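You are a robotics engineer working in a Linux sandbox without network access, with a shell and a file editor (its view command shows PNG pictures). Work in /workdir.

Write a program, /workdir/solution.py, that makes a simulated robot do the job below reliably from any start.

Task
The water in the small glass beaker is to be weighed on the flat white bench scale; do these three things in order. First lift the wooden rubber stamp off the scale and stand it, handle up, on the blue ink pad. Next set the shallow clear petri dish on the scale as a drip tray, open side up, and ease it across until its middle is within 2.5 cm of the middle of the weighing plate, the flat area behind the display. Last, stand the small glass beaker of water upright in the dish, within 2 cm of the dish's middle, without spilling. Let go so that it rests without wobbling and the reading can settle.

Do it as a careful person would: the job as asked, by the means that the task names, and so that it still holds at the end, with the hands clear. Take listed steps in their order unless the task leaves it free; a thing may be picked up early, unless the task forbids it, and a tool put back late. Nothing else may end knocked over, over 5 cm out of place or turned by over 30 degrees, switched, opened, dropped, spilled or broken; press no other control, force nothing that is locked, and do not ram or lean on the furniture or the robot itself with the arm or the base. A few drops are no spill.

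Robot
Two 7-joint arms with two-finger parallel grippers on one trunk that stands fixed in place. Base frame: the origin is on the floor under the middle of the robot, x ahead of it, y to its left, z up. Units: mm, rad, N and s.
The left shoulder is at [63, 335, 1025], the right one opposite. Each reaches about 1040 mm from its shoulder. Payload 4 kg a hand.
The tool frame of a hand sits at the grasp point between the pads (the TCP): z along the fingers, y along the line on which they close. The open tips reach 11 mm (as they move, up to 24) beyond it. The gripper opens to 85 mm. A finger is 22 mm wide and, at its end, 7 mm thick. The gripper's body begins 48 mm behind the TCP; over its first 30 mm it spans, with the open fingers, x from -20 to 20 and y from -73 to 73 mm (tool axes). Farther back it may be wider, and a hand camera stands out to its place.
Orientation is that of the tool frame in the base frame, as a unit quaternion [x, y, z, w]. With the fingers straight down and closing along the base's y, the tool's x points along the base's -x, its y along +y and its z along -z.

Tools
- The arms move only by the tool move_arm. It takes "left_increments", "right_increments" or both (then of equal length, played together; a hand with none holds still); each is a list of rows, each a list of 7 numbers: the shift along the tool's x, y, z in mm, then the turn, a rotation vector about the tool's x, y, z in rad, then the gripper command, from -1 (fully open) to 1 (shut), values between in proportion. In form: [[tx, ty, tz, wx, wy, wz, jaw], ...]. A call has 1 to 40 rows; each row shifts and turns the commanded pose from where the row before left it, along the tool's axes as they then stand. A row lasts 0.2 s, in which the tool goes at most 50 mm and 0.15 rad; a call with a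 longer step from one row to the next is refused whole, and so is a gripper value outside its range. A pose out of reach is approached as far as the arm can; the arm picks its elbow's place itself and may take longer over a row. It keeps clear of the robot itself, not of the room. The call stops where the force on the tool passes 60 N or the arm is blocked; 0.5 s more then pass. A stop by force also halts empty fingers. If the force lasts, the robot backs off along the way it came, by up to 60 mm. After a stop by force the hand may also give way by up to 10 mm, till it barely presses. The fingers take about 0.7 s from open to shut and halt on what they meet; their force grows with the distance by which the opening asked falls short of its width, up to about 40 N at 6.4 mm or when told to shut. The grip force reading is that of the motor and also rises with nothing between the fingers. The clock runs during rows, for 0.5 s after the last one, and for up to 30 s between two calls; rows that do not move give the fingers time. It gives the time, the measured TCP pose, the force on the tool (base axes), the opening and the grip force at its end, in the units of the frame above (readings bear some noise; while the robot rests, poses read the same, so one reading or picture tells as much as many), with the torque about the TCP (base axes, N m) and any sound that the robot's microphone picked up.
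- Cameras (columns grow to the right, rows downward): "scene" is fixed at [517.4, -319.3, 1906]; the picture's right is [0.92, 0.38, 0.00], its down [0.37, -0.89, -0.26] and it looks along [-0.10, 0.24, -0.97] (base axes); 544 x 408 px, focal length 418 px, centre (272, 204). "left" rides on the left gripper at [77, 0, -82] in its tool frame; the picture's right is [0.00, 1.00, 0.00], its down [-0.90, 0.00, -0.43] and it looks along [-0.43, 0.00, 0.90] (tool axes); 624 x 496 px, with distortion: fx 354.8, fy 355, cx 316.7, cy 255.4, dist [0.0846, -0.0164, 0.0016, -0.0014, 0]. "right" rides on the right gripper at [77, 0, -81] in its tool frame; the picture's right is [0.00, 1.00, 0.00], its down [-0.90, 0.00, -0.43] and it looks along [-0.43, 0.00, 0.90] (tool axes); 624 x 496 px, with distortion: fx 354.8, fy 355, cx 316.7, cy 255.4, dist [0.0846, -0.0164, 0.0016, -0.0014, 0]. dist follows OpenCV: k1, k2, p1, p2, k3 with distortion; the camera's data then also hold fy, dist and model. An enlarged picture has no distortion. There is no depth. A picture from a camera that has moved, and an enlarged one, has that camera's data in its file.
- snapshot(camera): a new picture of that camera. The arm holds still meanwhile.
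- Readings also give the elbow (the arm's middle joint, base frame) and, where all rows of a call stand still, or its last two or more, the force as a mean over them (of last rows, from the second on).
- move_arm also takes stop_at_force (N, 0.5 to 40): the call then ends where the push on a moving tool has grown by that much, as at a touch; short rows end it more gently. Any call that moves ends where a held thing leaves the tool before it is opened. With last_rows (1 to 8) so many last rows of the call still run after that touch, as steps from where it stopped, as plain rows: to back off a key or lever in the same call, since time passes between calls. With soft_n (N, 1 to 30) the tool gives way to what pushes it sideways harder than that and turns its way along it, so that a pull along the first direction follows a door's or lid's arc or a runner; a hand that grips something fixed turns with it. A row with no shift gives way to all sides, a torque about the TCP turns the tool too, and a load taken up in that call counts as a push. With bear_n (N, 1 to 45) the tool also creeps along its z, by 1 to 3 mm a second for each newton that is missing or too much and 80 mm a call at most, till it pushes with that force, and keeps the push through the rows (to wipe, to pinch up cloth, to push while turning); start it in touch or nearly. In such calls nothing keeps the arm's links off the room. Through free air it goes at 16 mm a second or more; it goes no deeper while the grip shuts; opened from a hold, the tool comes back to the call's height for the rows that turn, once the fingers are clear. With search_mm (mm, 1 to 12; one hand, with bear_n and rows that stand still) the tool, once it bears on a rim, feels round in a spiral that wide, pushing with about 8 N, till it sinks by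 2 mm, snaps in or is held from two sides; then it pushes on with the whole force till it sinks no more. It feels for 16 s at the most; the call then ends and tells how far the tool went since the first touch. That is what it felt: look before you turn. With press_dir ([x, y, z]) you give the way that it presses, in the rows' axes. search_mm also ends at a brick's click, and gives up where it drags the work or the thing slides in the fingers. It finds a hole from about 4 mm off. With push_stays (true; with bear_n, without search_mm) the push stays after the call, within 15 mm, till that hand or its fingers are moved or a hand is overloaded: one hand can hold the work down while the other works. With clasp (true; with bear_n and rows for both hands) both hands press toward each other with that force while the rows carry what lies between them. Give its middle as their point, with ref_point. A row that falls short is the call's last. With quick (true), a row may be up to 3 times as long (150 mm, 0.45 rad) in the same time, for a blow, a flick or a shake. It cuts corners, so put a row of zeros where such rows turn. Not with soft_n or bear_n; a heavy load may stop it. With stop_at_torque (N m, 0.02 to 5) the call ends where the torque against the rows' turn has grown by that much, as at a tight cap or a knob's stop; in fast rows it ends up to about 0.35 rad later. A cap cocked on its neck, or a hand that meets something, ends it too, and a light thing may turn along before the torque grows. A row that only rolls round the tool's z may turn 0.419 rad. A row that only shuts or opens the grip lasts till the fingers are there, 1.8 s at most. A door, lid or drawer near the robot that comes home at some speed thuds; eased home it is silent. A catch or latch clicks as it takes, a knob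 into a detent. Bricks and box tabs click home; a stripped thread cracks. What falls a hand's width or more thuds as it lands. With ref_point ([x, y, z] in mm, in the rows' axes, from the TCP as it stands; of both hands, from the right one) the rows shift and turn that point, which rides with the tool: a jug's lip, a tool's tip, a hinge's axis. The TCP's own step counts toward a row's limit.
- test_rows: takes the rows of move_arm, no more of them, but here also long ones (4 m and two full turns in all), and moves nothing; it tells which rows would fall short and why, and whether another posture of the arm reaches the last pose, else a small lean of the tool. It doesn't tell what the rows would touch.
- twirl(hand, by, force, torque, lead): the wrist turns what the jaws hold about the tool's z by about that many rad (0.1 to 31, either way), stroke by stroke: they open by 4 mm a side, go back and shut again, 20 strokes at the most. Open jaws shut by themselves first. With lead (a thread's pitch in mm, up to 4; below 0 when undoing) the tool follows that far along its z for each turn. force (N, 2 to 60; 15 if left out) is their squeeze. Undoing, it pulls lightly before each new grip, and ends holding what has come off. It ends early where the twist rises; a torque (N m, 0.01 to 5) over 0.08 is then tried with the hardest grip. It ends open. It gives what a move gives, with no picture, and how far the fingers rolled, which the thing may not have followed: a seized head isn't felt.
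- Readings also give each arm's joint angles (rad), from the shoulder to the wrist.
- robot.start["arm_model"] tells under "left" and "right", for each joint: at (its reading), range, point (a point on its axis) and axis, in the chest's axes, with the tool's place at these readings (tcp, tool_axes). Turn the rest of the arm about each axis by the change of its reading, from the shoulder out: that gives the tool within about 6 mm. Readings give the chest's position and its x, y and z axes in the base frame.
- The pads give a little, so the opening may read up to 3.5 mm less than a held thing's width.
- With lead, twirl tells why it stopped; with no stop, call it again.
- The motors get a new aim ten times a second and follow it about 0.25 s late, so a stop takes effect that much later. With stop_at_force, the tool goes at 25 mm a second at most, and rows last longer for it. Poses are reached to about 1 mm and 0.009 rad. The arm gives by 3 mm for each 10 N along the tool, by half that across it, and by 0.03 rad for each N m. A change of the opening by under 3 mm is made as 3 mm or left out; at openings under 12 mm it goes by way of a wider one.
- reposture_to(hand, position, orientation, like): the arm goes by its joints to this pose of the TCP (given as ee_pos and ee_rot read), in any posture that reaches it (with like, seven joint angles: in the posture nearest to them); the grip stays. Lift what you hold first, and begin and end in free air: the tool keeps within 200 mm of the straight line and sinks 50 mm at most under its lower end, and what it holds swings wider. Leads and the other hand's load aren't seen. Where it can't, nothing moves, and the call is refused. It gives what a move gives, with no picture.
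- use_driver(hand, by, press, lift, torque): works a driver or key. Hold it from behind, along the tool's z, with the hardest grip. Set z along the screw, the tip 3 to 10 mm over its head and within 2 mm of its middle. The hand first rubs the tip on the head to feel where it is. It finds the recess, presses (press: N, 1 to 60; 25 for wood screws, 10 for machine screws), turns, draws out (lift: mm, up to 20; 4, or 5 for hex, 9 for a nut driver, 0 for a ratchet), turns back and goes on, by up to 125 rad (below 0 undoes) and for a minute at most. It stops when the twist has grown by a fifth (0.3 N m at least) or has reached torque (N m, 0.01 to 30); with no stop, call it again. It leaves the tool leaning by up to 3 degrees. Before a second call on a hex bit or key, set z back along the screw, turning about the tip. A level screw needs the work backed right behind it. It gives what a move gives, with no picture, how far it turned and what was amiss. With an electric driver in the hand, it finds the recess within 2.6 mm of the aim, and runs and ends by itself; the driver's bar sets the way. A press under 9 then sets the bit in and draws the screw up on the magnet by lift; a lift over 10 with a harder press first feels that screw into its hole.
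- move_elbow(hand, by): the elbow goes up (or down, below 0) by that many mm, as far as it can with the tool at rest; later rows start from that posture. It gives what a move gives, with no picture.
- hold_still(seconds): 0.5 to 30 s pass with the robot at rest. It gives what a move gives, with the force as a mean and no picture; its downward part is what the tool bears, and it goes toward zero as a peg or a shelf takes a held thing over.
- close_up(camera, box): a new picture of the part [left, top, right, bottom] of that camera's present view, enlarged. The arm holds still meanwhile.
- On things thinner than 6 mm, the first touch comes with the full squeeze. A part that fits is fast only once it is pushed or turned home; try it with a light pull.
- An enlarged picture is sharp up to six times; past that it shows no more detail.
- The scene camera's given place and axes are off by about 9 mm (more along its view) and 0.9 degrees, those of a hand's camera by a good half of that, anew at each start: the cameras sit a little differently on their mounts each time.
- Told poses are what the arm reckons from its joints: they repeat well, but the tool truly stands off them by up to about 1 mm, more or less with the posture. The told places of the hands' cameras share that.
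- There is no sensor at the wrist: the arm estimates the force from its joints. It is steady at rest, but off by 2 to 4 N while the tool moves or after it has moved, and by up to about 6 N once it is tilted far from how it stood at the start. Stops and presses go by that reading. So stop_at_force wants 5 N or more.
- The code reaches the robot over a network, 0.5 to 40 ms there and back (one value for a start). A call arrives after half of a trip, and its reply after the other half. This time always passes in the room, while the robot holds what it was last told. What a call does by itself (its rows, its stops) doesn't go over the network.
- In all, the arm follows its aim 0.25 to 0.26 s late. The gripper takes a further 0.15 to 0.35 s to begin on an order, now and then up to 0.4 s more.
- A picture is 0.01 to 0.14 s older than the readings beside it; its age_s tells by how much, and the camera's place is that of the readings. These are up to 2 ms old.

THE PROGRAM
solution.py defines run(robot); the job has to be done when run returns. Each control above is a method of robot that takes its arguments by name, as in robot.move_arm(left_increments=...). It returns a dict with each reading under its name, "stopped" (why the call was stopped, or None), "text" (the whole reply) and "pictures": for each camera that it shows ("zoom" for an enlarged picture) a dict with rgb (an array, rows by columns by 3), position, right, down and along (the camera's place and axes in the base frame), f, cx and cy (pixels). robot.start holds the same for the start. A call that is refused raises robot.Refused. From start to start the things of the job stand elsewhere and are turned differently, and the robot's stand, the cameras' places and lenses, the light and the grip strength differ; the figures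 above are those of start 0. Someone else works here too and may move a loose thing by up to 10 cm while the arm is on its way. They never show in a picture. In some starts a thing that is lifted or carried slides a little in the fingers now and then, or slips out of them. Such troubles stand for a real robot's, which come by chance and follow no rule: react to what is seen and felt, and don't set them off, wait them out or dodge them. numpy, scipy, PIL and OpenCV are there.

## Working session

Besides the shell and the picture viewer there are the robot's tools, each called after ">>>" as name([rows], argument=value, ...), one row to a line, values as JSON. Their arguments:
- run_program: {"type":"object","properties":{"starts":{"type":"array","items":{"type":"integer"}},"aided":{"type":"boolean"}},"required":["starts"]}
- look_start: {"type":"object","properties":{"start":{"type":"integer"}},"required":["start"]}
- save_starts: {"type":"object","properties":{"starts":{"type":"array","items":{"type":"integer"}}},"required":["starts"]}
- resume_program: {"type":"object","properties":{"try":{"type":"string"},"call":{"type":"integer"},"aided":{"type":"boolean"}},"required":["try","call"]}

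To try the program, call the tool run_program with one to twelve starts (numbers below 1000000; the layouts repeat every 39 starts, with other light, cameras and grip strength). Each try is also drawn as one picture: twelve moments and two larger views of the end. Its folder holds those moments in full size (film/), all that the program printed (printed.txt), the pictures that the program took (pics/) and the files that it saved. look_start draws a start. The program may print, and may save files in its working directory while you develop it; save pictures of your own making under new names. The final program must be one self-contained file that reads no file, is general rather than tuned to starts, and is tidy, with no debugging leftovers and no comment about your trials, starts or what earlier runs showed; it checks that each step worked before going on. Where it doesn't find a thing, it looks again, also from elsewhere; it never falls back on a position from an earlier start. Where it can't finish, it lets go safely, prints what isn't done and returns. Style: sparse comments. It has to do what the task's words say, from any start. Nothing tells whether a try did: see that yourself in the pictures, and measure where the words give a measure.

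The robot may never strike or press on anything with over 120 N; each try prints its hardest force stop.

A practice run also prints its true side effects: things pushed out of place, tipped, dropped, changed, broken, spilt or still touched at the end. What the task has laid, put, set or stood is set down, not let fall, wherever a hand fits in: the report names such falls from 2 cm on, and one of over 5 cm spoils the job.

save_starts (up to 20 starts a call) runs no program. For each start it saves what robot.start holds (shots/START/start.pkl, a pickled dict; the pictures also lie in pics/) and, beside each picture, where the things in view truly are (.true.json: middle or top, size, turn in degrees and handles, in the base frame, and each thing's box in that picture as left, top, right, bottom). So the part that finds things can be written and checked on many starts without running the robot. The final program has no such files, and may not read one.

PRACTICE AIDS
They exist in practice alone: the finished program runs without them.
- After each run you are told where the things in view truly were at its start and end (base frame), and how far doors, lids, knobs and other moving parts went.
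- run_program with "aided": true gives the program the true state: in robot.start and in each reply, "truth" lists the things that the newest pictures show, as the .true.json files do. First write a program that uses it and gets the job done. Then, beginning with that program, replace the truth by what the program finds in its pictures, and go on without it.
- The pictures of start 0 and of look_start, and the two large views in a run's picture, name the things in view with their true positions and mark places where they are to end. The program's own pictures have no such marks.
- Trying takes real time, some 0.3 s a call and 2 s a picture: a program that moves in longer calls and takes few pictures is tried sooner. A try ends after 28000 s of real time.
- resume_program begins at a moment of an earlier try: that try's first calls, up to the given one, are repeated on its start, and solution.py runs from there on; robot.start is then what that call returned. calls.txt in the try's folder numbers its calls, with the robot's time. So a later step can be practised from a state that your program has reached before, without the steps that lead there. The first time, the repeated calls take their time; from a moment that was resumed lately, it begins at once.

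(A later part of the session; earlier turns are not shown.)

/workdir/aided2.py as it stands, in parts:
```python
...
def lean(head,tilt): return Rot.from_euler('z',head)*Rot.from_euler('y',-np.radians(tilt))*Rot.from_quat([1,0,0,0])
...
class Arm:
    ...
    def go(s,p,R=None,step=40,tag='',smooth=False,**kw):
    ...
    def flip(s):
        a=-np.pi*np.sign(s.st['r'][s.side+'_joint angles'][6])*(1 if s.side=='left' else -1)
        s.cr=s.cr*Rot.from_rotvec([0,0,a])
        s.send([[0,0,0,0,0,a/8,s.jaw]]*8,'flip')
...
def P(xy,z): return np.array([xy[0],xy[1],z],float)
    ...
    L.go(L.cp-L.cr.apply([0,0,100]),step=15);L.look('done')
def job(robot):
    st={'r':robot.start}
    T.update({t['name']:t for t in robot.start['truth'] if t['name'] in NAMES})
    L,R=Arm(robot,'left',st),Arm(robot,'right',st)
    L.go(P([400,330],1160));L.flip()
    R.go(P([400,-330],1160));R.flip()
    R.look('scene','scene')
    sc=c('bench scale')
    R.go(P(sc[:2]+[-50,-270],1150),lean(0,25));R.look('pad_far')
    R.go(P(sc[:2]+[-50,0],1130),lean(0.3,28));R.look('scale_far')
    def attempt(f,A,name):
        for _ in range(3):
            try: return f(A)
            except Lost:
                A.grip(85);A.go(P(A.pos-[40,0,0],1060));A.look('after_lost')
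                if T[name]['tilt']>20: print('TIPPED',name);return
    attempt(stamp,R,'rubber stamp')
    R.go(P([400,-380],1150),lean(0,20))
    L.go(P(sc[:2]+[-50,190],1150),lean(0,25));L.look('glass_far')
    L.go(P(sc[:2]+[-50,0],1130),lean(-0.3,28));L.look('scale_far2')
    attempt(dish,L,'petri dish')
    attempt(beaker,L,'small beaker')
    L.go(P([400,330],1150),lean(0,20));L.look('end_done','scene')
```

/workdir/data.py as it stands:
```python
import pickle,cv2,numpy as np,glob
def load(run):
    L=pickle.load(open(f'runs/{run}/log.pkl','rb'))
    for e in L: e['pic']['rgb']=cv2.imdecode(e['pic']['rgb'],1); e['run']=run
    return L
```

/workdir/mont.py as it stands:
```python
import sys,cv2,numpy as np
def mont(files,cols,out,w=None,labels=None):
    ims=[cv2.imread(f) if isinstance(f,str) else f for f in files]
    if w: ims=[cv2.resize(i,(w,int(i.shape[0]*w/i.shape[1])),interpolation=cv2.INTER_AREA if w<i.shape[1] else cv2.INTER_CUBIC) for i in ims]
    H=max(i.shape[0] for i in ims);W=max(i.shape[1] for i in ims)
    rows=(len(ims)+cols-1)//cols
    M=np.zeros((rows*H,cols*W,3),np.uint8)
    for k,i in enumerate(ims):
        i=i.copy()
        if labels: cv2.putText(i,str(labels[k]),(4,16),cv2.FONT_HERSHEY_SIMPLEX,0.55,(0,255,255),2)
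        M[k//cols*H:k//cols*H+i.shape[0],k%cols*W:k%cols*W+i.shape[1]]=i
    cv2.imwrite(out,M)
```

View /workdir/start0/pics/000_scene.png

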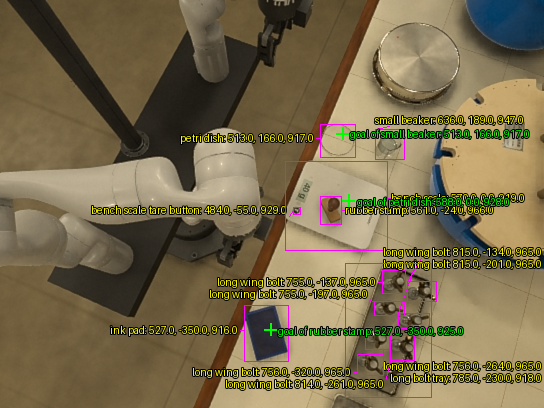

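```bash
cd /workdir && python - <<'E'
from data import *
from mont import mont
L=load('006_start3')
print([e['tag'] for e in L])
tags=['pad_far','scale_far','stamp_1','stamp_carry','glass_far','dish_0','dish_1','dish_carry','dish_done','beaker_1','beaker_carry','done']
ims=[];lab=[]
for t in tags:
    e=[e for e in L if e['tag']==t][-1]
    ims.append(e['pic']['rgb'][...,::-1]);lab.append(t)
mont(ims,4,'v/a.png',w=440,labels=lab)
E
cat runs/006_start1/log.txt | cut -c1-200 | head -90
```

```text
['scene', 'pad_far', 'scale_far', 'stamp_0', 'stamp_1', 'stamp_2', 'stamp_grip', 'stamp_lift', 'stamp_carry', 'stamp_set', 'stamp_done', 'glass_far', 'scale_far2', 'dish_0', 'dish_1', 'dish_0', 'dish_0', 'dish_1', 'dish_at', 'dish_grip', 'dish_lift', 'dish_carry', 'dish_set', 'dish_rel', 'dish_eased', 'dish_done', 'beaker_0', 'beaker_1', 'beaker_2', 'beaker_grip', 'beaker_lift', 'beaker_carry', 'beaker_set', 'done', 'end_done']
2.7 l  [ 400.3  330.4 1160.3] F [0.2, -1.1, -1.1] gap 85.3 0.1
6.3 l flip [ 399.8  330.1 1160.3] F [0.7, -0.8, -2.1] gap 85.3 0.1
9.1 r  [ 399.9 -330.3 1160.1] F [0.5, 2.0, 0.6] gap 85.3 0.0
12.7 r flip [ 400.3 -329.8 1159.7] F [0.1, 0.3, 0.6] gap 85.3 0.0
14.3 r  [ 569.7 -270.  1150. ] F [-0.2, -1.2, 1.1] gap 85.3 0.1
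16.3 r  [5.7020e+02 4.0000e-01 1.1296e+03] F [0.0, -1.3, -0.1] gap 85.3 0.1
17.4 r stamp0 [ 610.5   -3.4 1065.3] F [-0.4, -1.1, 0.7] gap 85.3 0.1
18.6 r stamp1 [ 628.7    8.4 1025. ] F [-1.4, -1.0, 1.2] gap 85.3 0.0
20.4 r stamp2 [647.2  19.2 984.4] F [-1.4, -1.3, 2.2] gap 85.3 0.0
22.6 r grip0 [646.8  19.1 984.7] F [-1.4, -1.0, 1.9] gap 28.9 40.7
23.8 r lift [ 647.   19. 1000.] F [-0.9, -0.2, -1.1] gap 28.9 40.7
      > stamp_lift rubber stamp [647.0, 19.0, 982.0] 149.0 0 rel [  0.   0. -18.]
27.3 r carry [ 575.3 -195.8 1000.2] F [-0.1, 0.7, -0.8] gap 28.9 41.1
      > stamp_carry rubber stamp [575.0, -196.0, 982.0] 179.0 0 rel [ -0.  -0. -18.]
31.4 r set [ 575.1 -195.8  979. ] F [-0.6, -1.3, 1.8] gap 28.9 40.9 stopped in row 18 (right hand): the force on the tool changed by as much as was asked; the commanded pose now lies on the row's line
      > stamp_set rubber stamp [575.0, -196.0, 960.0] 179.0 0 rel [ -0.  -0. -19.]
33.2 r grip85 [ 575.  -195.8  978.9] F [-0.7, -1.4, 1.0] gap 85.3 0.0
34.8 r  [ 554.5 -233.2 1059.1] F [0.1, 0.5, -0.9] gap 85.3 0.2
37.3 r  [ 398.8 -379.9 1149.7] F [0.7, 0.8, 0.8] gap 85.3 0.0
39.0 l  [ 570.3  189.8 1150.3] F [-0.7, -0.9, -0.6] gap 85.3 0.0
40.6 l  [ 5.6980e+02 -3.0000e-01  1.1299e+03] F [0.3, -0.8, -0.9] gap 85.3 0.0
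42.0 l grip30 [5.6980e+02 2.0000e-01 1.1296e+03] F [0.1, -0.8, -0.6] gap 29.9 0.1
43.9 l dish0 [ 576.7  233.2 1019.1] F [0.3, -0.9, -0.8] gap 29.9 0.0
45.1 l dish1 [576.7 233.3 960.2] F [-0.5, -0.3, 0.0] gap 29.9 0.0
49.5 l touch [576.5 233.1 938.8] F [-1.3, 0.4, 1.2] gap 29.9 0.0 stopped in row 19 (left hand): the force on the tool changed by as much as was asked; the commanded pose now lies on the row's line, as
50.2 l back [576.5 233.  939.7] F [-0.2, -0.2, 0.2] gap 29.9 0.1
51.8 l grip0 [576.6 233.  939.7] F [-0.1, 0.0, 0.3] gap 3.6 35.9
      > dish_grip petri dish [570.0, 192.0, 919.0] -90.0 2 rel [ -7. -41. -21.]
54.4 l lift [577.5 233.1 971.8] F [-0.3, 0.0, -0.8] gap 3.6 36.0
      > dish_lift petri dish [571.0, 192.0, 951.0] -90.0 2 rel [ -6. -41. -21.]
57.7 l carry [652.9  72.  972.2] F [-0.6, -0.9, -1.0] gap 3.6 36.4
      > dish_carry petri dish [647.0, 31.0, 951.0] -90.0 2 rel [ -6. -41. -21.]
61.3 l set [652.9  72.1 957.6] F [0.6, -0.8, 0.7] gap 3.6 36.0 stopped in row 15 (left hand): the force on the tool changed by as much as was asked; the commanded pose now lies on the row's line, as f
      > dish_set petri dish [646.0, 31.0, 936.0] -90.0 2 rel [ -7. -41. -22.]
62.1 l back [652.7  72.4 958. ] F [0.8, -0.9, -0.3] gap 3.6 36.0
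63.4 l grip14 [652.8  72.3 958.3] F [1.0, -0.9, -0.2] gap 14.0 0.1
      > dish_rel petri dish [646.0, 32.0, 935.0] -91.0 0 rel [ -7. -40. -23.]
66.4 l ease [643.7  37.  958.4] F [0.9, 0.3, 1.2] gap 14.0 0.1
      > dish_eased petri dish [639.0, 1.0, 935.0] -89.0 0 rel [ -5. -36. -23.]
67.2 l  [644.   41.1 958.3] F [0.3, -1.0, 0.3] gap 14.0 0.1
68.5 l  [ 644.2   41.4 1009.9] F [0.5, 0.0, 1.1] gap 14.0 0.0
70.0 l grip85 [ 644.3   41.4 1010. ] F [1.1, 0.0, 1.2] gap 85.3 0.1
71.8 l  [5.9810e+02 4.0000e-01 1.0394e+03] F [0.0, -0.5, 0.3] gap 85.3 0.0
73.4 l beaker0 [ 625.5  187.5 1043.9] F [0.1, -1.6, -1.8] gap 85.3 0.1
74.6 l beaker1 [ 654.   180.6 1003.3] F [-1.4, -1.9, -0.5] gap 85.3 0.1
77.5 l beaker2 [686.  172.6 954.9] F [-0.3, -1.3, 0.2] gap 85.3 0.0
79.6 l grip0 [685.9 172.5 954.9] F [-0.4, -0.8, 2.5] gap 52.8 39.7
82.6 l lift [686.5 172.5 999.4] F [0.7, -1.4, -0.7] gap 52.8 39.3
      > beaker_lift small beaker [688.0, 172.0, 991.0] -71.0 0 rel [ 2. -0. -8.]
87.0 l carry [638.8   1.8 999.7] F [0.5, -0.5, -2.0] gap 52.8 39.0
      > beaker_carry small beaker [640.0, 1.0, 991.0] -87.0 0 rel [ 1. -1. -9.]
91.5 l set [639.2   1.  977. ] F [1.2, -1.2, 1.3] gap 52.8 38.8 stopped in row 20 (left hand): the force on the tool changed by as much as was asked; the commanded pose now lies on the row's line, as 
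      > beaker_set small beaker [640.0, 0.0, 969.0] -87.0 0 rel [ 1. -1. -8.]
93.1 l grip85 [639.2   1.  977. ] F [1.1, -1.2, 0.9] gap 85.3 0.1
95.2 l  [ 589.5   30.3 1058.8] F [0.8, -1.2, 0.1] gap 85.3 0.0
97.8 l  [ 399.3  330.2 1150.4] F [0.5, -2.8, -0.4] gap 85.3 0.0
```

View /workdir/v/a.png

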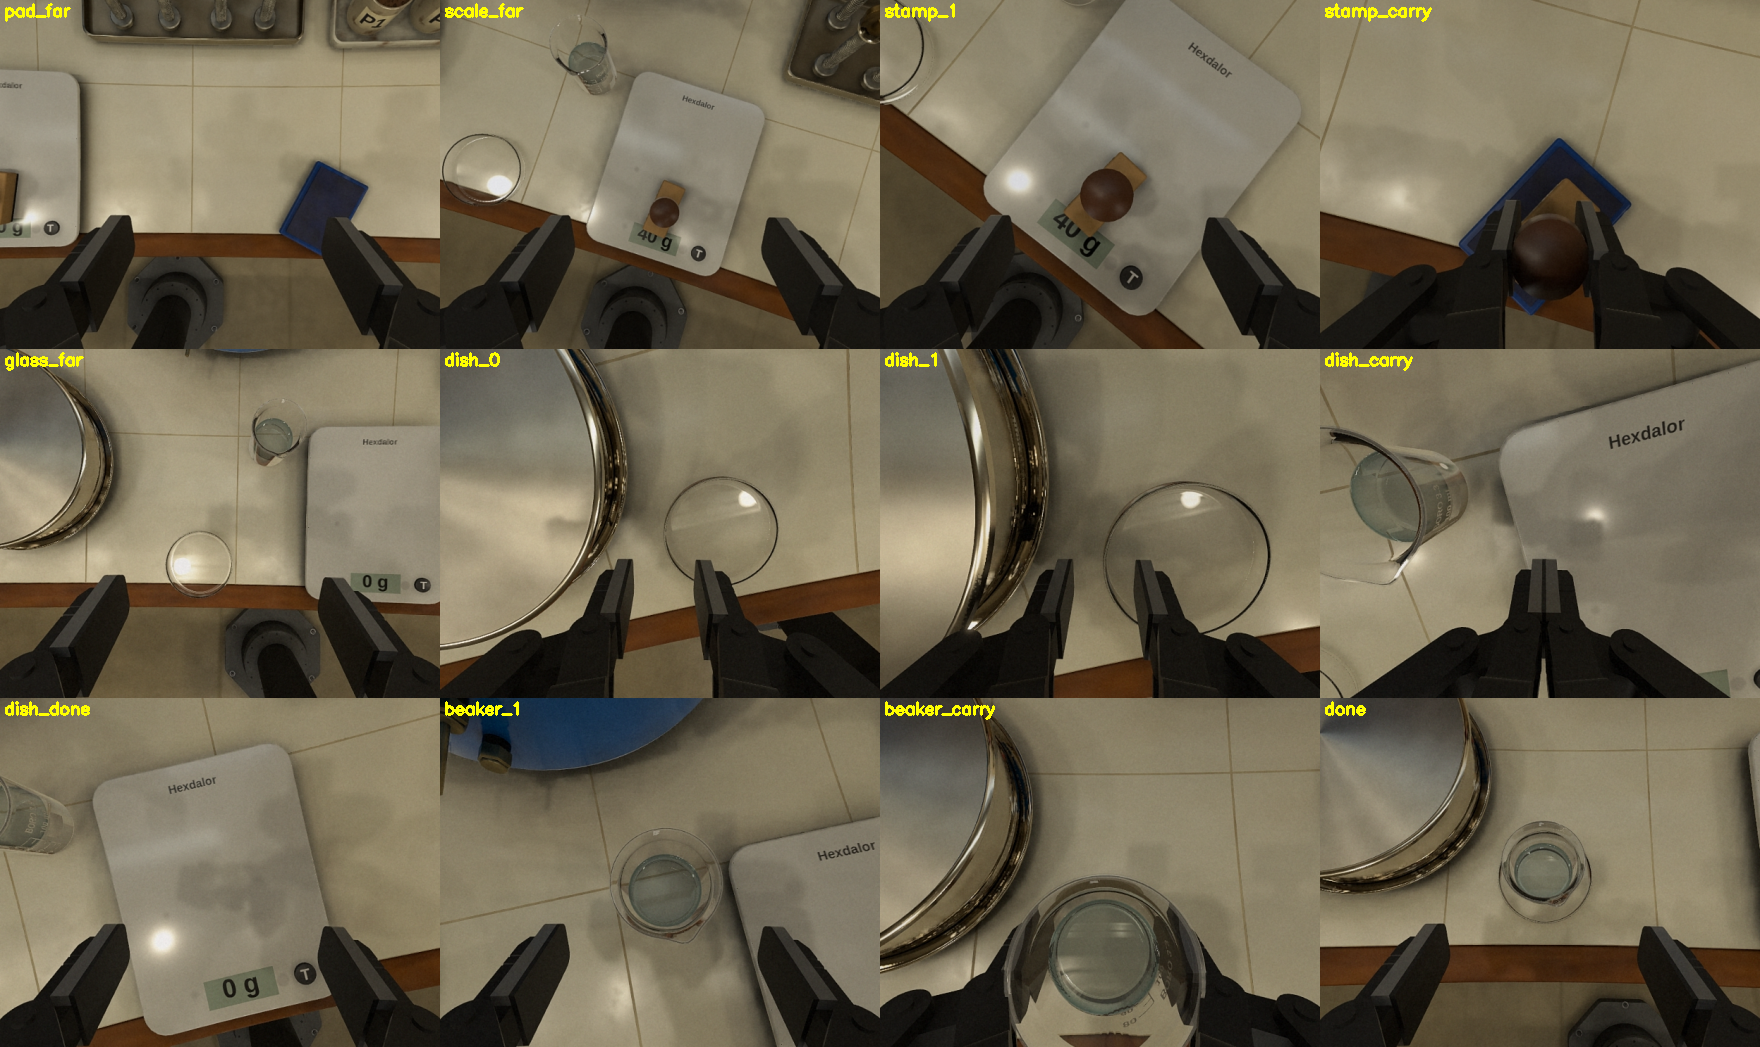

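```bash
cd /workdir && for r in 006_start2 006_start0 005_start0; do echo == $r; cat runs/$r/printed.txt | cut -c1-220; grep -n -E "lift|carry|lost|set|grip0" runs/$r/log.txt | cut -c1-215; done
```

```text
== 006_start2
lift [574.1 164.7 972.3] stopped in row 10 (left hand): the held thing left the tool; the commanded pose is now the measured one
10:21.2 r grip0 [641.  -96.  984.9] F [-2.3, -1.1, 0.6] gap 28.9 20.7
11:22.4 r lift [641.  -96.4 999.6] F [-0.5, 0.4, -0.1] gap 28.9 20.5
12:      > stamp_lift rubber stamp [641.0, -97.0, 981.0] -69.0 0 rel [  0.  -1. -19.]
13:26.1 r carry [ 564.6 -336.3  999.6] F [-0.6, 0.6, 0.5] gap 28.9 20.9
14:      > stamp_carry rubber stamp [565.0, -337.0, 981.0] -46.0 0 rel [  0.  -1. -19.]
15:30.1 r set [ 564.8 -336.   978.8] F [0.1, 0.5, 3.6] gap 28.9 21.2 stopped in row 17 (right hand): the force on the tool changed by as much as was asked; the commanded pose now lies on the row's line, as far along
16:      > stamp_set rubber stamp [565.0, -336.0, 961.0] -46.0 0 rel [  0.   0. -18.]
27:51.6 l grip0 [573.8 164.1 940.2] F [-2.1, -0.2, 0.9] gap 5.1 19.3
29:54.0 l lift [574.1 164.7 972.3] F [-2.6, 0.8, 0.7] gap 0.0 17.2 stopped in row 10 (left hand): the held thing left the tool; the commanded pose is now the measured one
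30:      > lost petri dish [569.0, 130.0, 917.0] -66.0 0 rel [ -5. -35. -55.]
38:66.4 l grip0 [576.  172.8 940.3] F [-1.3, 0.4, 0.9] gap 5.1 18.5
40:68.9 l lift [575.8 171.8 972.2] F [-1.3, 0.3, 0.6] gap 5.1 18.7
41:      > dish_lift petri dish [570.0, 131.0, 950.0] -66.0 1 rel [ -6. -41. -22.]
42:72.2 l carry [652.2  20.9 970.8] F [-0.4, 0.2, 1.6] gap 5.1 19.2
43:      > dish_carry petri dish [646.0, -20.0, 949.0] -66.0 2 rel [ -6. -41. -22.]
44:75.8 l set [652.   20.7 958.5] F [-2.3, 0.5, 1.1] gap 5.1 18.4 stopped in row 15 (left hand): the force on the tool changed by as much as was asked; the commanded pose now lies on the row's line, as far along as 
45:      > dish_set petri dish [646.0, -20.0, 936.0] -66.0 2 rel [ -6. -41. -22.]
58:92.2 l grip0 [681.7 123.6 955.2] F [-1.8, 0.7, 1.9] gap 54.0 19.1
59:95.2 l lift [ 681.8  123.6 1000.4] F [-1.0, 2.1, -0.5] gap 53.7 19.3
60:      > beaker_lift small beaker [682.0, 123.0, 992.0] 158.0 0 rel [ 0. -1. -8.]
61:99.5 l carry [641.  -48.6 999. ] F [-2.6, 1.0, -0.7] gap 55.6 19.1
62:      > beaker_carry small beaker [641.0, -48.0, 985.0] 143.0 2 rel [  0.   1. -14.]
63:103.1 l set [641.9 -48.9 983.5] F [-2.0, 0.6, 1.9] gap 55.6 18.8 stopped in row 15 (left hand): the force on the tool changed by as much as was asked; the commanded pose now lies on the row's line, as far along a
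64:      > beaker_set small beaker [642.0, -49.0, 969.0] 144.0 2 rel [  0.  -0. -14.]
== 006_start0
carry [ 533.4 -284.9 1000. ] stopped in row 16 (right hand): the held thing left the tool; the commanded pose is now the measured one
MOVED lost rubber stamp [561.0, -23.0, 982.0] [504.0, -258.0, 925.0] 89 tcp [ 533.4 -284.9 1000. ]
TIPPED rubber stamp
10:22.1 r grip0 [561.2 -24.  985.6] F [-0.2, -3.4, -0.1] gap 28.5 40.0
11:23.3 r lift [ 561.3  -23.3 1000.5] F [-1.1, -1.3, -1.0] gap 28.5 40.1
12:      > stamp_lift rubber stamp [561.0, -23.0, 982.0] 137.0 0 rel [ -0.   0. -18.]
13:26.8 r carry [ 533.4 -284.9 1000. ] F [-1.3, -1.7, -1.0] gap 0.0 32.0 stopped in row 16 (right hand): the held thing left the tool; the commanded pose is now the measured one
14:      > lost rubber stamp [504.0, -258.0, 925.0] 131.0 89 rel [-29.  27. -75.]
25:47.7 l grip0 [518.  208.6 940.1] F [0.0, -0.8, 1.1] gap 5.1 37.8
27:50.2 l lift [520.4 208.8 972.1] F [-0.3, -0.9, -3.7] gap 5.1 37.2
28:      > dish_lift petri dish [514.0, 168.0, 950.0] 54.0 1 rel [ -6. -41. -22.]
29:53.4 l carry [603.2  72.4 971.8] F [-0.9, 2.7, -2.8] gap 5.1 36.7
30:      > dish_carry petri dish [597.0, 31.0, 950.0] 54.0 2 rel [ -6. -41. -22.]
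31:56.6 l set [604.1  72.3 958.2] F [-0.4, 0.6, 0.2] gap 5.1 37.2 stopped in row 13 (left hand): the force on the tool changed by as much as was asked; the commanded pose now lies on the row's line, as far along as 
32:      > dish_set petri dish [597.0, 32.0, 936.0] 54.0 2 rel [ -7. -40. -22.]
45:74.1 l grip0 [635.5 188.7 954.5] F [0.5, -0.1, -0.4] gap 54.1 38.1
46:77.1 l lift [635.5 188.8 999.5] F [-1.0, -2.5, -4.2] gap 55.7 37.7
47:      > beaker_lift small beaker [634.0, 189.0, 985.0] 8.0 5 rel [ -2.   0. -14.]
48:81.7 l carry [5.933e+02 9.000e-01 9.992e+02] F [-0.8, 0.8, -1.4] gap 55.7 38.2
49:      > beaker_carry small beaker [592.0, 2.0, 985.0] -10.0 5 rel [ -1.   1. -14.]
50:85.1 l set [5.937e+02 4.000e-01 9.844e+02] F [0.0, -1.7, 1.6] gap 55.7 37.7 stopped in row 14 (left hand): the force on the tool changed by as much as was asked; the commanded pose now lies on the row's line, as 
51:      > beaker_set small beaker [592.0, 1.0, 970.0] -10.0 5 rel [ -2.   1. -14.]
== 005_start0
flip [ 399.7 -329.3 1158.7] right hand out of reach, approached as far as the arm can: row 3 (row 3: joint 6, 7 at its end (1 is at the shoulder); short by 2.0 mm and 0.262 rad)
 [ 399.2 -328.1 1157.8] right hand out of reach, approached as far as the arm can: row 1 (row 1: joint 6, 7 at its end (1 is at the shoulder); short by 7.0 mm and 0.122 rad)
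 [ 400.  -325.2 1157.1] right hand out of reach, approached as far as the arm can: row 1 (row 1: joint 6, 7 at its end (1 is at the shoulder); short by 15.0 mm and 0.105 rad)
stamp0 [ 400.3 -322.3 1155.3] right hand out of reach, approached as far as the arm can: row 1 (row 1: joint 6, 7 at its end (1 is at the shoulder); short by 11.0 mm and 0.105 rad)
stamp1 [ 400.2 -319.  1153.3] right hand out of reach, approached as far as the arm can: row 1 (row 1: joint 6, 7 at its end (1 is at the shoulder); short by 12.0 mm and 0.105 rad)
stamp2 [ 401.5 -315.3 1151. ] right hand out of reach, approached as far as the arm can: row 1 (row 1: joint 6, 7 at its end (1 is at the shoulder); short by 5.0 mm and 0.052 rad)
carry [557.  -44.8 999.7] right hand out of reach, approached as far as the arm can: row 6 (row 6: joint 6, 7 at its end (1 is at the shoulder); short by 9.0 mm and 0.07 rad)
set [ 538.  -219.6  981.4] right hand out of reach, approached as far as the arm can: row 24 (row 24: joint 6, 7 at its end (1 is at the shoulder); short by 8.0 mm and 0.0 rad)
 [ 534.5 -218.9  999.1] right hand out of reach, approached as far as the arm can: row 2 (row 2: joint 6, 7 at its end (1 is at the shoulder); short by 19.0 mm and 0.0 rad)
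 [ 533.1 -219.3  999. ] right hand out of reach, approached as far as the arm can: row 1 (row 1: joint 6, 7 at its end (1 is at the shoulder); short by 15.0 mm and 0.122 rad)
lift [518.5 208.8 971.2] stopped in row 7 (left hand): the held thing left the tool; the commanded pose is now the measured one
carry [558.3 143.5 974.7] stopped in row 7 (left hand): the held thing left the tool; the commanded pose is now the measured one
MOVED lost petri dish [513.0, 169.0, 952.0] [528.0, 149.0, 917.0] 0 tcp [558.3 143.5 974.7]
MOVED dish_eased rubber stamp [616.0, -26.0, 943.0] [617.0, -51.0, 943.0] 89 tcp [593.4  37.2 962.2]
MOVED dish_eased petri dish [595.0, 31.0, 935.0] [590.0, 1.0, 935.0] 0 tcp [593.4  37.2 962.2]
10:16.4 r grip0 [ 401.5 -315.7 1150.9] F [0.1, -1.7, 0.1] gap 0.0 32.0
11:24.9 r lift [ 560.4  -20.9 1000.6] F [0.0, -1.6, -0.7] gap 0.0 31.6
12:      > stamp_lift rubber stamp [596.0, 13.0, 944.0] 137.0 87 rel [ 36.  34. -57.]
13:26.7 r carry [557.  -44.8 999.7] F [-1.0, -1.5, -0.6] gap 0.0 31.9 right hand out of reach, approached as far as the arm can: row 6 (row 6: joint 6, 7 at its end (1 is at
14:      > stamp_carry rubber stamp [596.0, 13.0, 943.0] 137.0 89 rel [ 39.  58. -57.]
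15:34.6 r set [ 538.  -219.6  981.4] F [0.3, -1.1, 1.0] gap 0.0 32.3 right hand out of reach, approached as far as the arm can: row 24 (row 24: joint 6, 7 at its end (1 is a
26:54.2 l grip0 [518.7 209.  942.4] F [0.1, -0.3, -3.5] gap 4.5 36.4
28:55.8 l lift [518.5 208.8 971.2] F [0.6, 0.1, -1.9] gap 0.0 30.2 stopped in row 7 (left hand): the held thing left the tool; the commanded pose is now the measured one
29:      > lost petri dish [512.0, 168.0, 917.0] 57.0 0 rel [ -6. -41. -54.]
37:68.7 l grip0 [517.5 211.1 942.6] F [-0.7, -3.0, 0.1] gap 4.5 36.5
39:70.7 l lift [518.4 210.9 975.1] F [-0.3, -0.6, -2.4] gap 4.5 35.8
40:      > dish_lift petri dish [513.0, 169.0, 952.0] 57.0 3 rel [ -5. -42. -23.]
41:72.5 l carry [558.3 143.5 974.7] F [1.1, -0.2, 0.6] gap 0.0 32.0 stopped in row 7 (left hand): the held thing left the tool; the commanded pose is now the measured one
42:      > lost petri dish [528.0, 149.0, 917.0] 53.0 0 rel [-30.   6. -58.]
50:85.3 l grip0 [534.  191.7 942.4] F [0.7, -0.7, -1.3] gap 5.1 36.7
52:87.3 l lift [534.1 191.8 974.4] F [0.5, -0.2, -0.7] gap 5.1 37.5
53:      > dish_lift petri dish [529.0, 151.0, 950.0] 54.0 2 rel [ -5. -41. -24.]
54:90.2 l carry [600.9  71.7 973.5] F [1.4, -0.9, -0.2] gap 4.5 35.9
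55:      > dish_carry rubber stamp [616.0, -25.0, 943.0] 124.0 89 rel [ 15. -97. -30.]
56:      > dish_carry petri dish [596.0, 30.0, 950.0] 57.0 3 rel [ -5. -42. -24.]
57:93.5 l set [600.3  72.1 960.9] F [1.7, -1.4, 0.4] gap 4.5 36.1 stopped in row 13 (left hand): the force on the tool changed by as much as was asked; the commanded pose no
58:      > dish_set petri dish [596.0, 31.0, 937.0] 57.0 3 rel [ -4. -41. -24.]
72:112.2 l grip0 [636.  188.4 954.6] F [-0.2, -0.1, 0.9] gap 54.1 37.9
73:115.2 l lift [636.3 187.9 999.7] F [1.2, -0.8, -2.4] gap 54.1 38.1
74:      > beaker_lift small beaker [637.0, 188.0, 992.0] 8.0 0 rel [ 1.  0. -8.]
75:119.8 l carry [5.901e+02 3.000e-01 9.998e+02] F [-0.4, 1.0, 0.5] gap 56.3 37.4
76:      > beaker_carry small beaker [588.0, 0.0, 984.0] -10.0 3 rel [ -2.  -0. -16.]
77:124.0 l set [ 5.907e+02 -3.000e-01  9.809e+02] F [0.8, 0.3, 1.7] gap 52.5 38.4 stopped in row 18 (left hand): the force on the tool changed by as much as was asked; the c
78:      > beaker_set small beaker [591.0, 0.0, 970.0] -9.0 3 rel [  0.   0. -11.]
```

```bash
cd /workdir && python - <<'E'
src=open('aided2.py').read()
src=src[:src.index('def job(robot):')]+'''
def job(robot):
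    st={'r':robot.start}
    L,R=Arm(robot,'left',st),Arm(robot,'right',st)
    L.go(P([400,330],1160));L.flip()
    R.go(P([400,-330],1160));R.flip()
    def test(A,p,r):
        return robot.test_rows(**{A.side+'_increments':[[*map(float,A.cr.inv().apply(p-A.cp)),*map(float,(A.cr.inv()*r).as_rotvec()),-1]]})
    L.go(P([560,200],1150),lean(0,25))
    r=test(L,P([600,200],940),lean(0,11));print({k:v for k,v in r.items() if k!='pictures'})
    r=test(L,P([900,0],940),lean(0,11));print({k:v for k,v in r.items() if k!='pictures'})
    r=test(L,P([600,200],940),lean(2.8,11));print(r['text'])
    import time
    for A,p in ((L,[560,200]),(R,[560,-250])):
        if A is R: L.go(P([400,330],1160));R.go(P([560,-250],1150),lean(0,25))
        for t in (11,28,45,60,75):
            print(A.side,t,''.join('.' if 'short by' in test(A,P(p,950),lean(h,t))['text'] else 'o' for h in np.arange(-3,3.01,0.25)))
'''
open('solution.py','w').write(src)
E
```

```text
(no output)
```

>>> run_program(starts=[1], aided=true)

```text
start 1: the program ran to its end; ended at 25 s after 260 calls; force stops 0; side effects: none; picture: runs/007_start1/film.png
truly, at the start (base frame, mm): rubber stamp middle [647.0, 19.0, 966.0], turned 149.0 degrees; ink pad middle [575.0, -196.0, 916.0], turned 29.0 degrees; petri dish middle [570.0, 190.0, 917.0], turned -90.0 degrees; bench scale pan top [638.0, 0.0, 928.0], turned -90.0 degrees; small beaker middle [687.0, 172.0, 947.0], turned -71.0 degrees; bench scale tare button middle [534.0, -55.0, 929.0], slid to -0.0 (shut 0.0, open 2.0); bench scale middle [620.0, 0.0, 919.0], turned -90.0 degrees
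truly, at the end (base frame, mm): rubber stamp middle [647.0, 19.0, 966.0], turned 149.0 degrees; ink pad middle [575.0, -196.0, 916.0], turned 29.0 degrees; petri dish middle [570.0, 190.0, 917.0], turned -90.0 degrees; bench scale pan top [638.0, 0.0, 928.0], turned -90.0 degrees; small beaker middle [687.0, 172.0, 947.0], turned -71.0 degrees; bench scale tare button middle [534.0, -55.0, 929.0], slid to -0.0 (shut 0.0, open 2.0); long wing bolt middle [806.0, -264.0, 965.0], turned 78.0 degrees; long wing bolt middle [805.0, -198.0, 965.0], turned 4.0 degrees; long wing bolt middle [806.0, -320.0, 965.0], turned 152.0 degrees; long wing bolt middle [805.0, -137.0, 965.0], turned -70.0 degrees; bench scale middle [620.0, 0.0, 919.0], turned -90.0 degrees; long wing bolt middle [864.0, -261.0, 965.0], turned 115.0 degrees; sieve lid middle [680.0, 444.0, 972.0], turned -90.0 degrees; long wing bolt middle [865.0, -201.0, 965.0], turned 41.0 degrees; long wing bolt middle [864.0, -322.0, 965.0], turned -171.0 degrees; long bolt tray middle [835.0, -230.0, 918.0], turned -90.0 degrees
truly, parts that move: bench scale tare button slides from 0 (shut) to 2 (open) mm: -0 at the start, -0 to -0 on the way, -0 at the end
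 clear posture reaches the last pose from here)', 'left hand would fall short': 'row 1 (row 1: joint 4 at its end (1 is at the shoulder); short by 167.0 mm and 0.105 rad; no clear posture reaches the last pose from here)', 'truth': [{'name': 'rubber stamp', 'centre': [647.0, 19.0, 966.0], 'size': [62.0, 30.0, 77.0], 'yaw': 149.0, 'tilt': 0, 'foot_top_z': [928.0, 1005.0]}, {'name': 'ink pad', 'centre': [575.0, -196.0, 916.0], 'size': [110.0, 75.0, 12.0], 'yaw': 29.0, 'tilt': 0, 'foot_top_z': [910.0, 922.0]}, {'name': 'petri dish', 'centre': [570.0, 190.0, 917.0], 'size': [88.0, 88.0, 14.0], 'yaw': -90.0, 'tilt': 0, 'foot_top_z': [910.0, 924.0]}, {'name': 'bench scale pan', 'top': [638.0, 0.0, 928.0], 'size': [146.0, 140.0], 'yaw': -90.0}, {'name': 'small beaker', 'centre': [687.0, 172.0, 947.0], 'size': [57.0, 56.0, 73.0], 'yaw': -71.0, 'tilt': 0, 'foot_top_z': [910.0, 983.0]}, {'name': 'bench scale', 'centre': [620.0, 0.0, 919.0], 'size': [170.0, 220.0, 18.0], 'yaw': -90.0, 'tilt': 0, 'foot_top_z': [910.0, 928.0]}, {'name': 'sieve lid', 'centre': [680.0, 444.0, 972.0], 'size': [214.0, 214.0, 13.0], 'yaw': -90.0, 'tilt': 0, 'foot_top_z': [966.0, 979.0]}, {'name': 'bench scale tare button', 'centre': [534.0, -55.0, 929.0], 'handles': [[534.0, -55.0, 931.0]], 'moves': 'slides', 'axis': [0.0, 0.0, -1.0], 'now': -0.0, 'shut_open': [0.0, 2.0]}, {'name': 'test sieve', 'centre': [680.0, 444.0, 944.0], 'size': [205.0, 205.0, 60.0], 'yaw': -122.0, 'tilt': 0, 'foot_top_z': [914.0, 974.0]}, {'name': 'sieve pan', 'centre': [680.0, 444.0, 920.0], 'size': [222.0, 222.0, 21.0], 'yaw': -90.0, 'tilt': 0, 'foot_top_z': [910.0, 931.0]}, {'name': 'large extractor lid', 'centre': [975.0, 175.0, 1145.0], 'size': [410.0, 410.0, 81.0], 'yaw': -90.0, 'tilt': 0, 'foot_top_z': [1104.0, 1185.0], 'handles':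 [[975.0, 175.0, 1172.0]]}, {'name': 'wide extractor', 'centre': [981.0, 175.0, 1009.0], 'size': [408.0, 425.0, 198.0], 'yaw': -90.0, 'tilt': 0, 'foot_top_z': [910.0, 1108.0]}, {'name': 'long wing bolt', 'centre': [806.0, -320.0, 965.0], 'size': [49.0, 31.0, 102.0], 'yaw': 152.0, 'tilt': 0, 'foot_top_z': [914.0, 1016.0]}]}
every row is in reach
left 11 ooooooooooooooooooooooooo
left 28 ooooooooooooooooooooooooo
left 45 ..ooooooooooooooooooo....
left 60 ...ooooooooooooooooo.....
left 75 ...oooooooo.oooooooo.....
right 11 ooooooooooooooooooooooooo
right 28 ooooooooooooooooooooooooo
right 45 ...oooooooooooooooooooo..
right 60 ....oooooooooooooooooo...
right 75 .....ooooooo..oooooooo...
```

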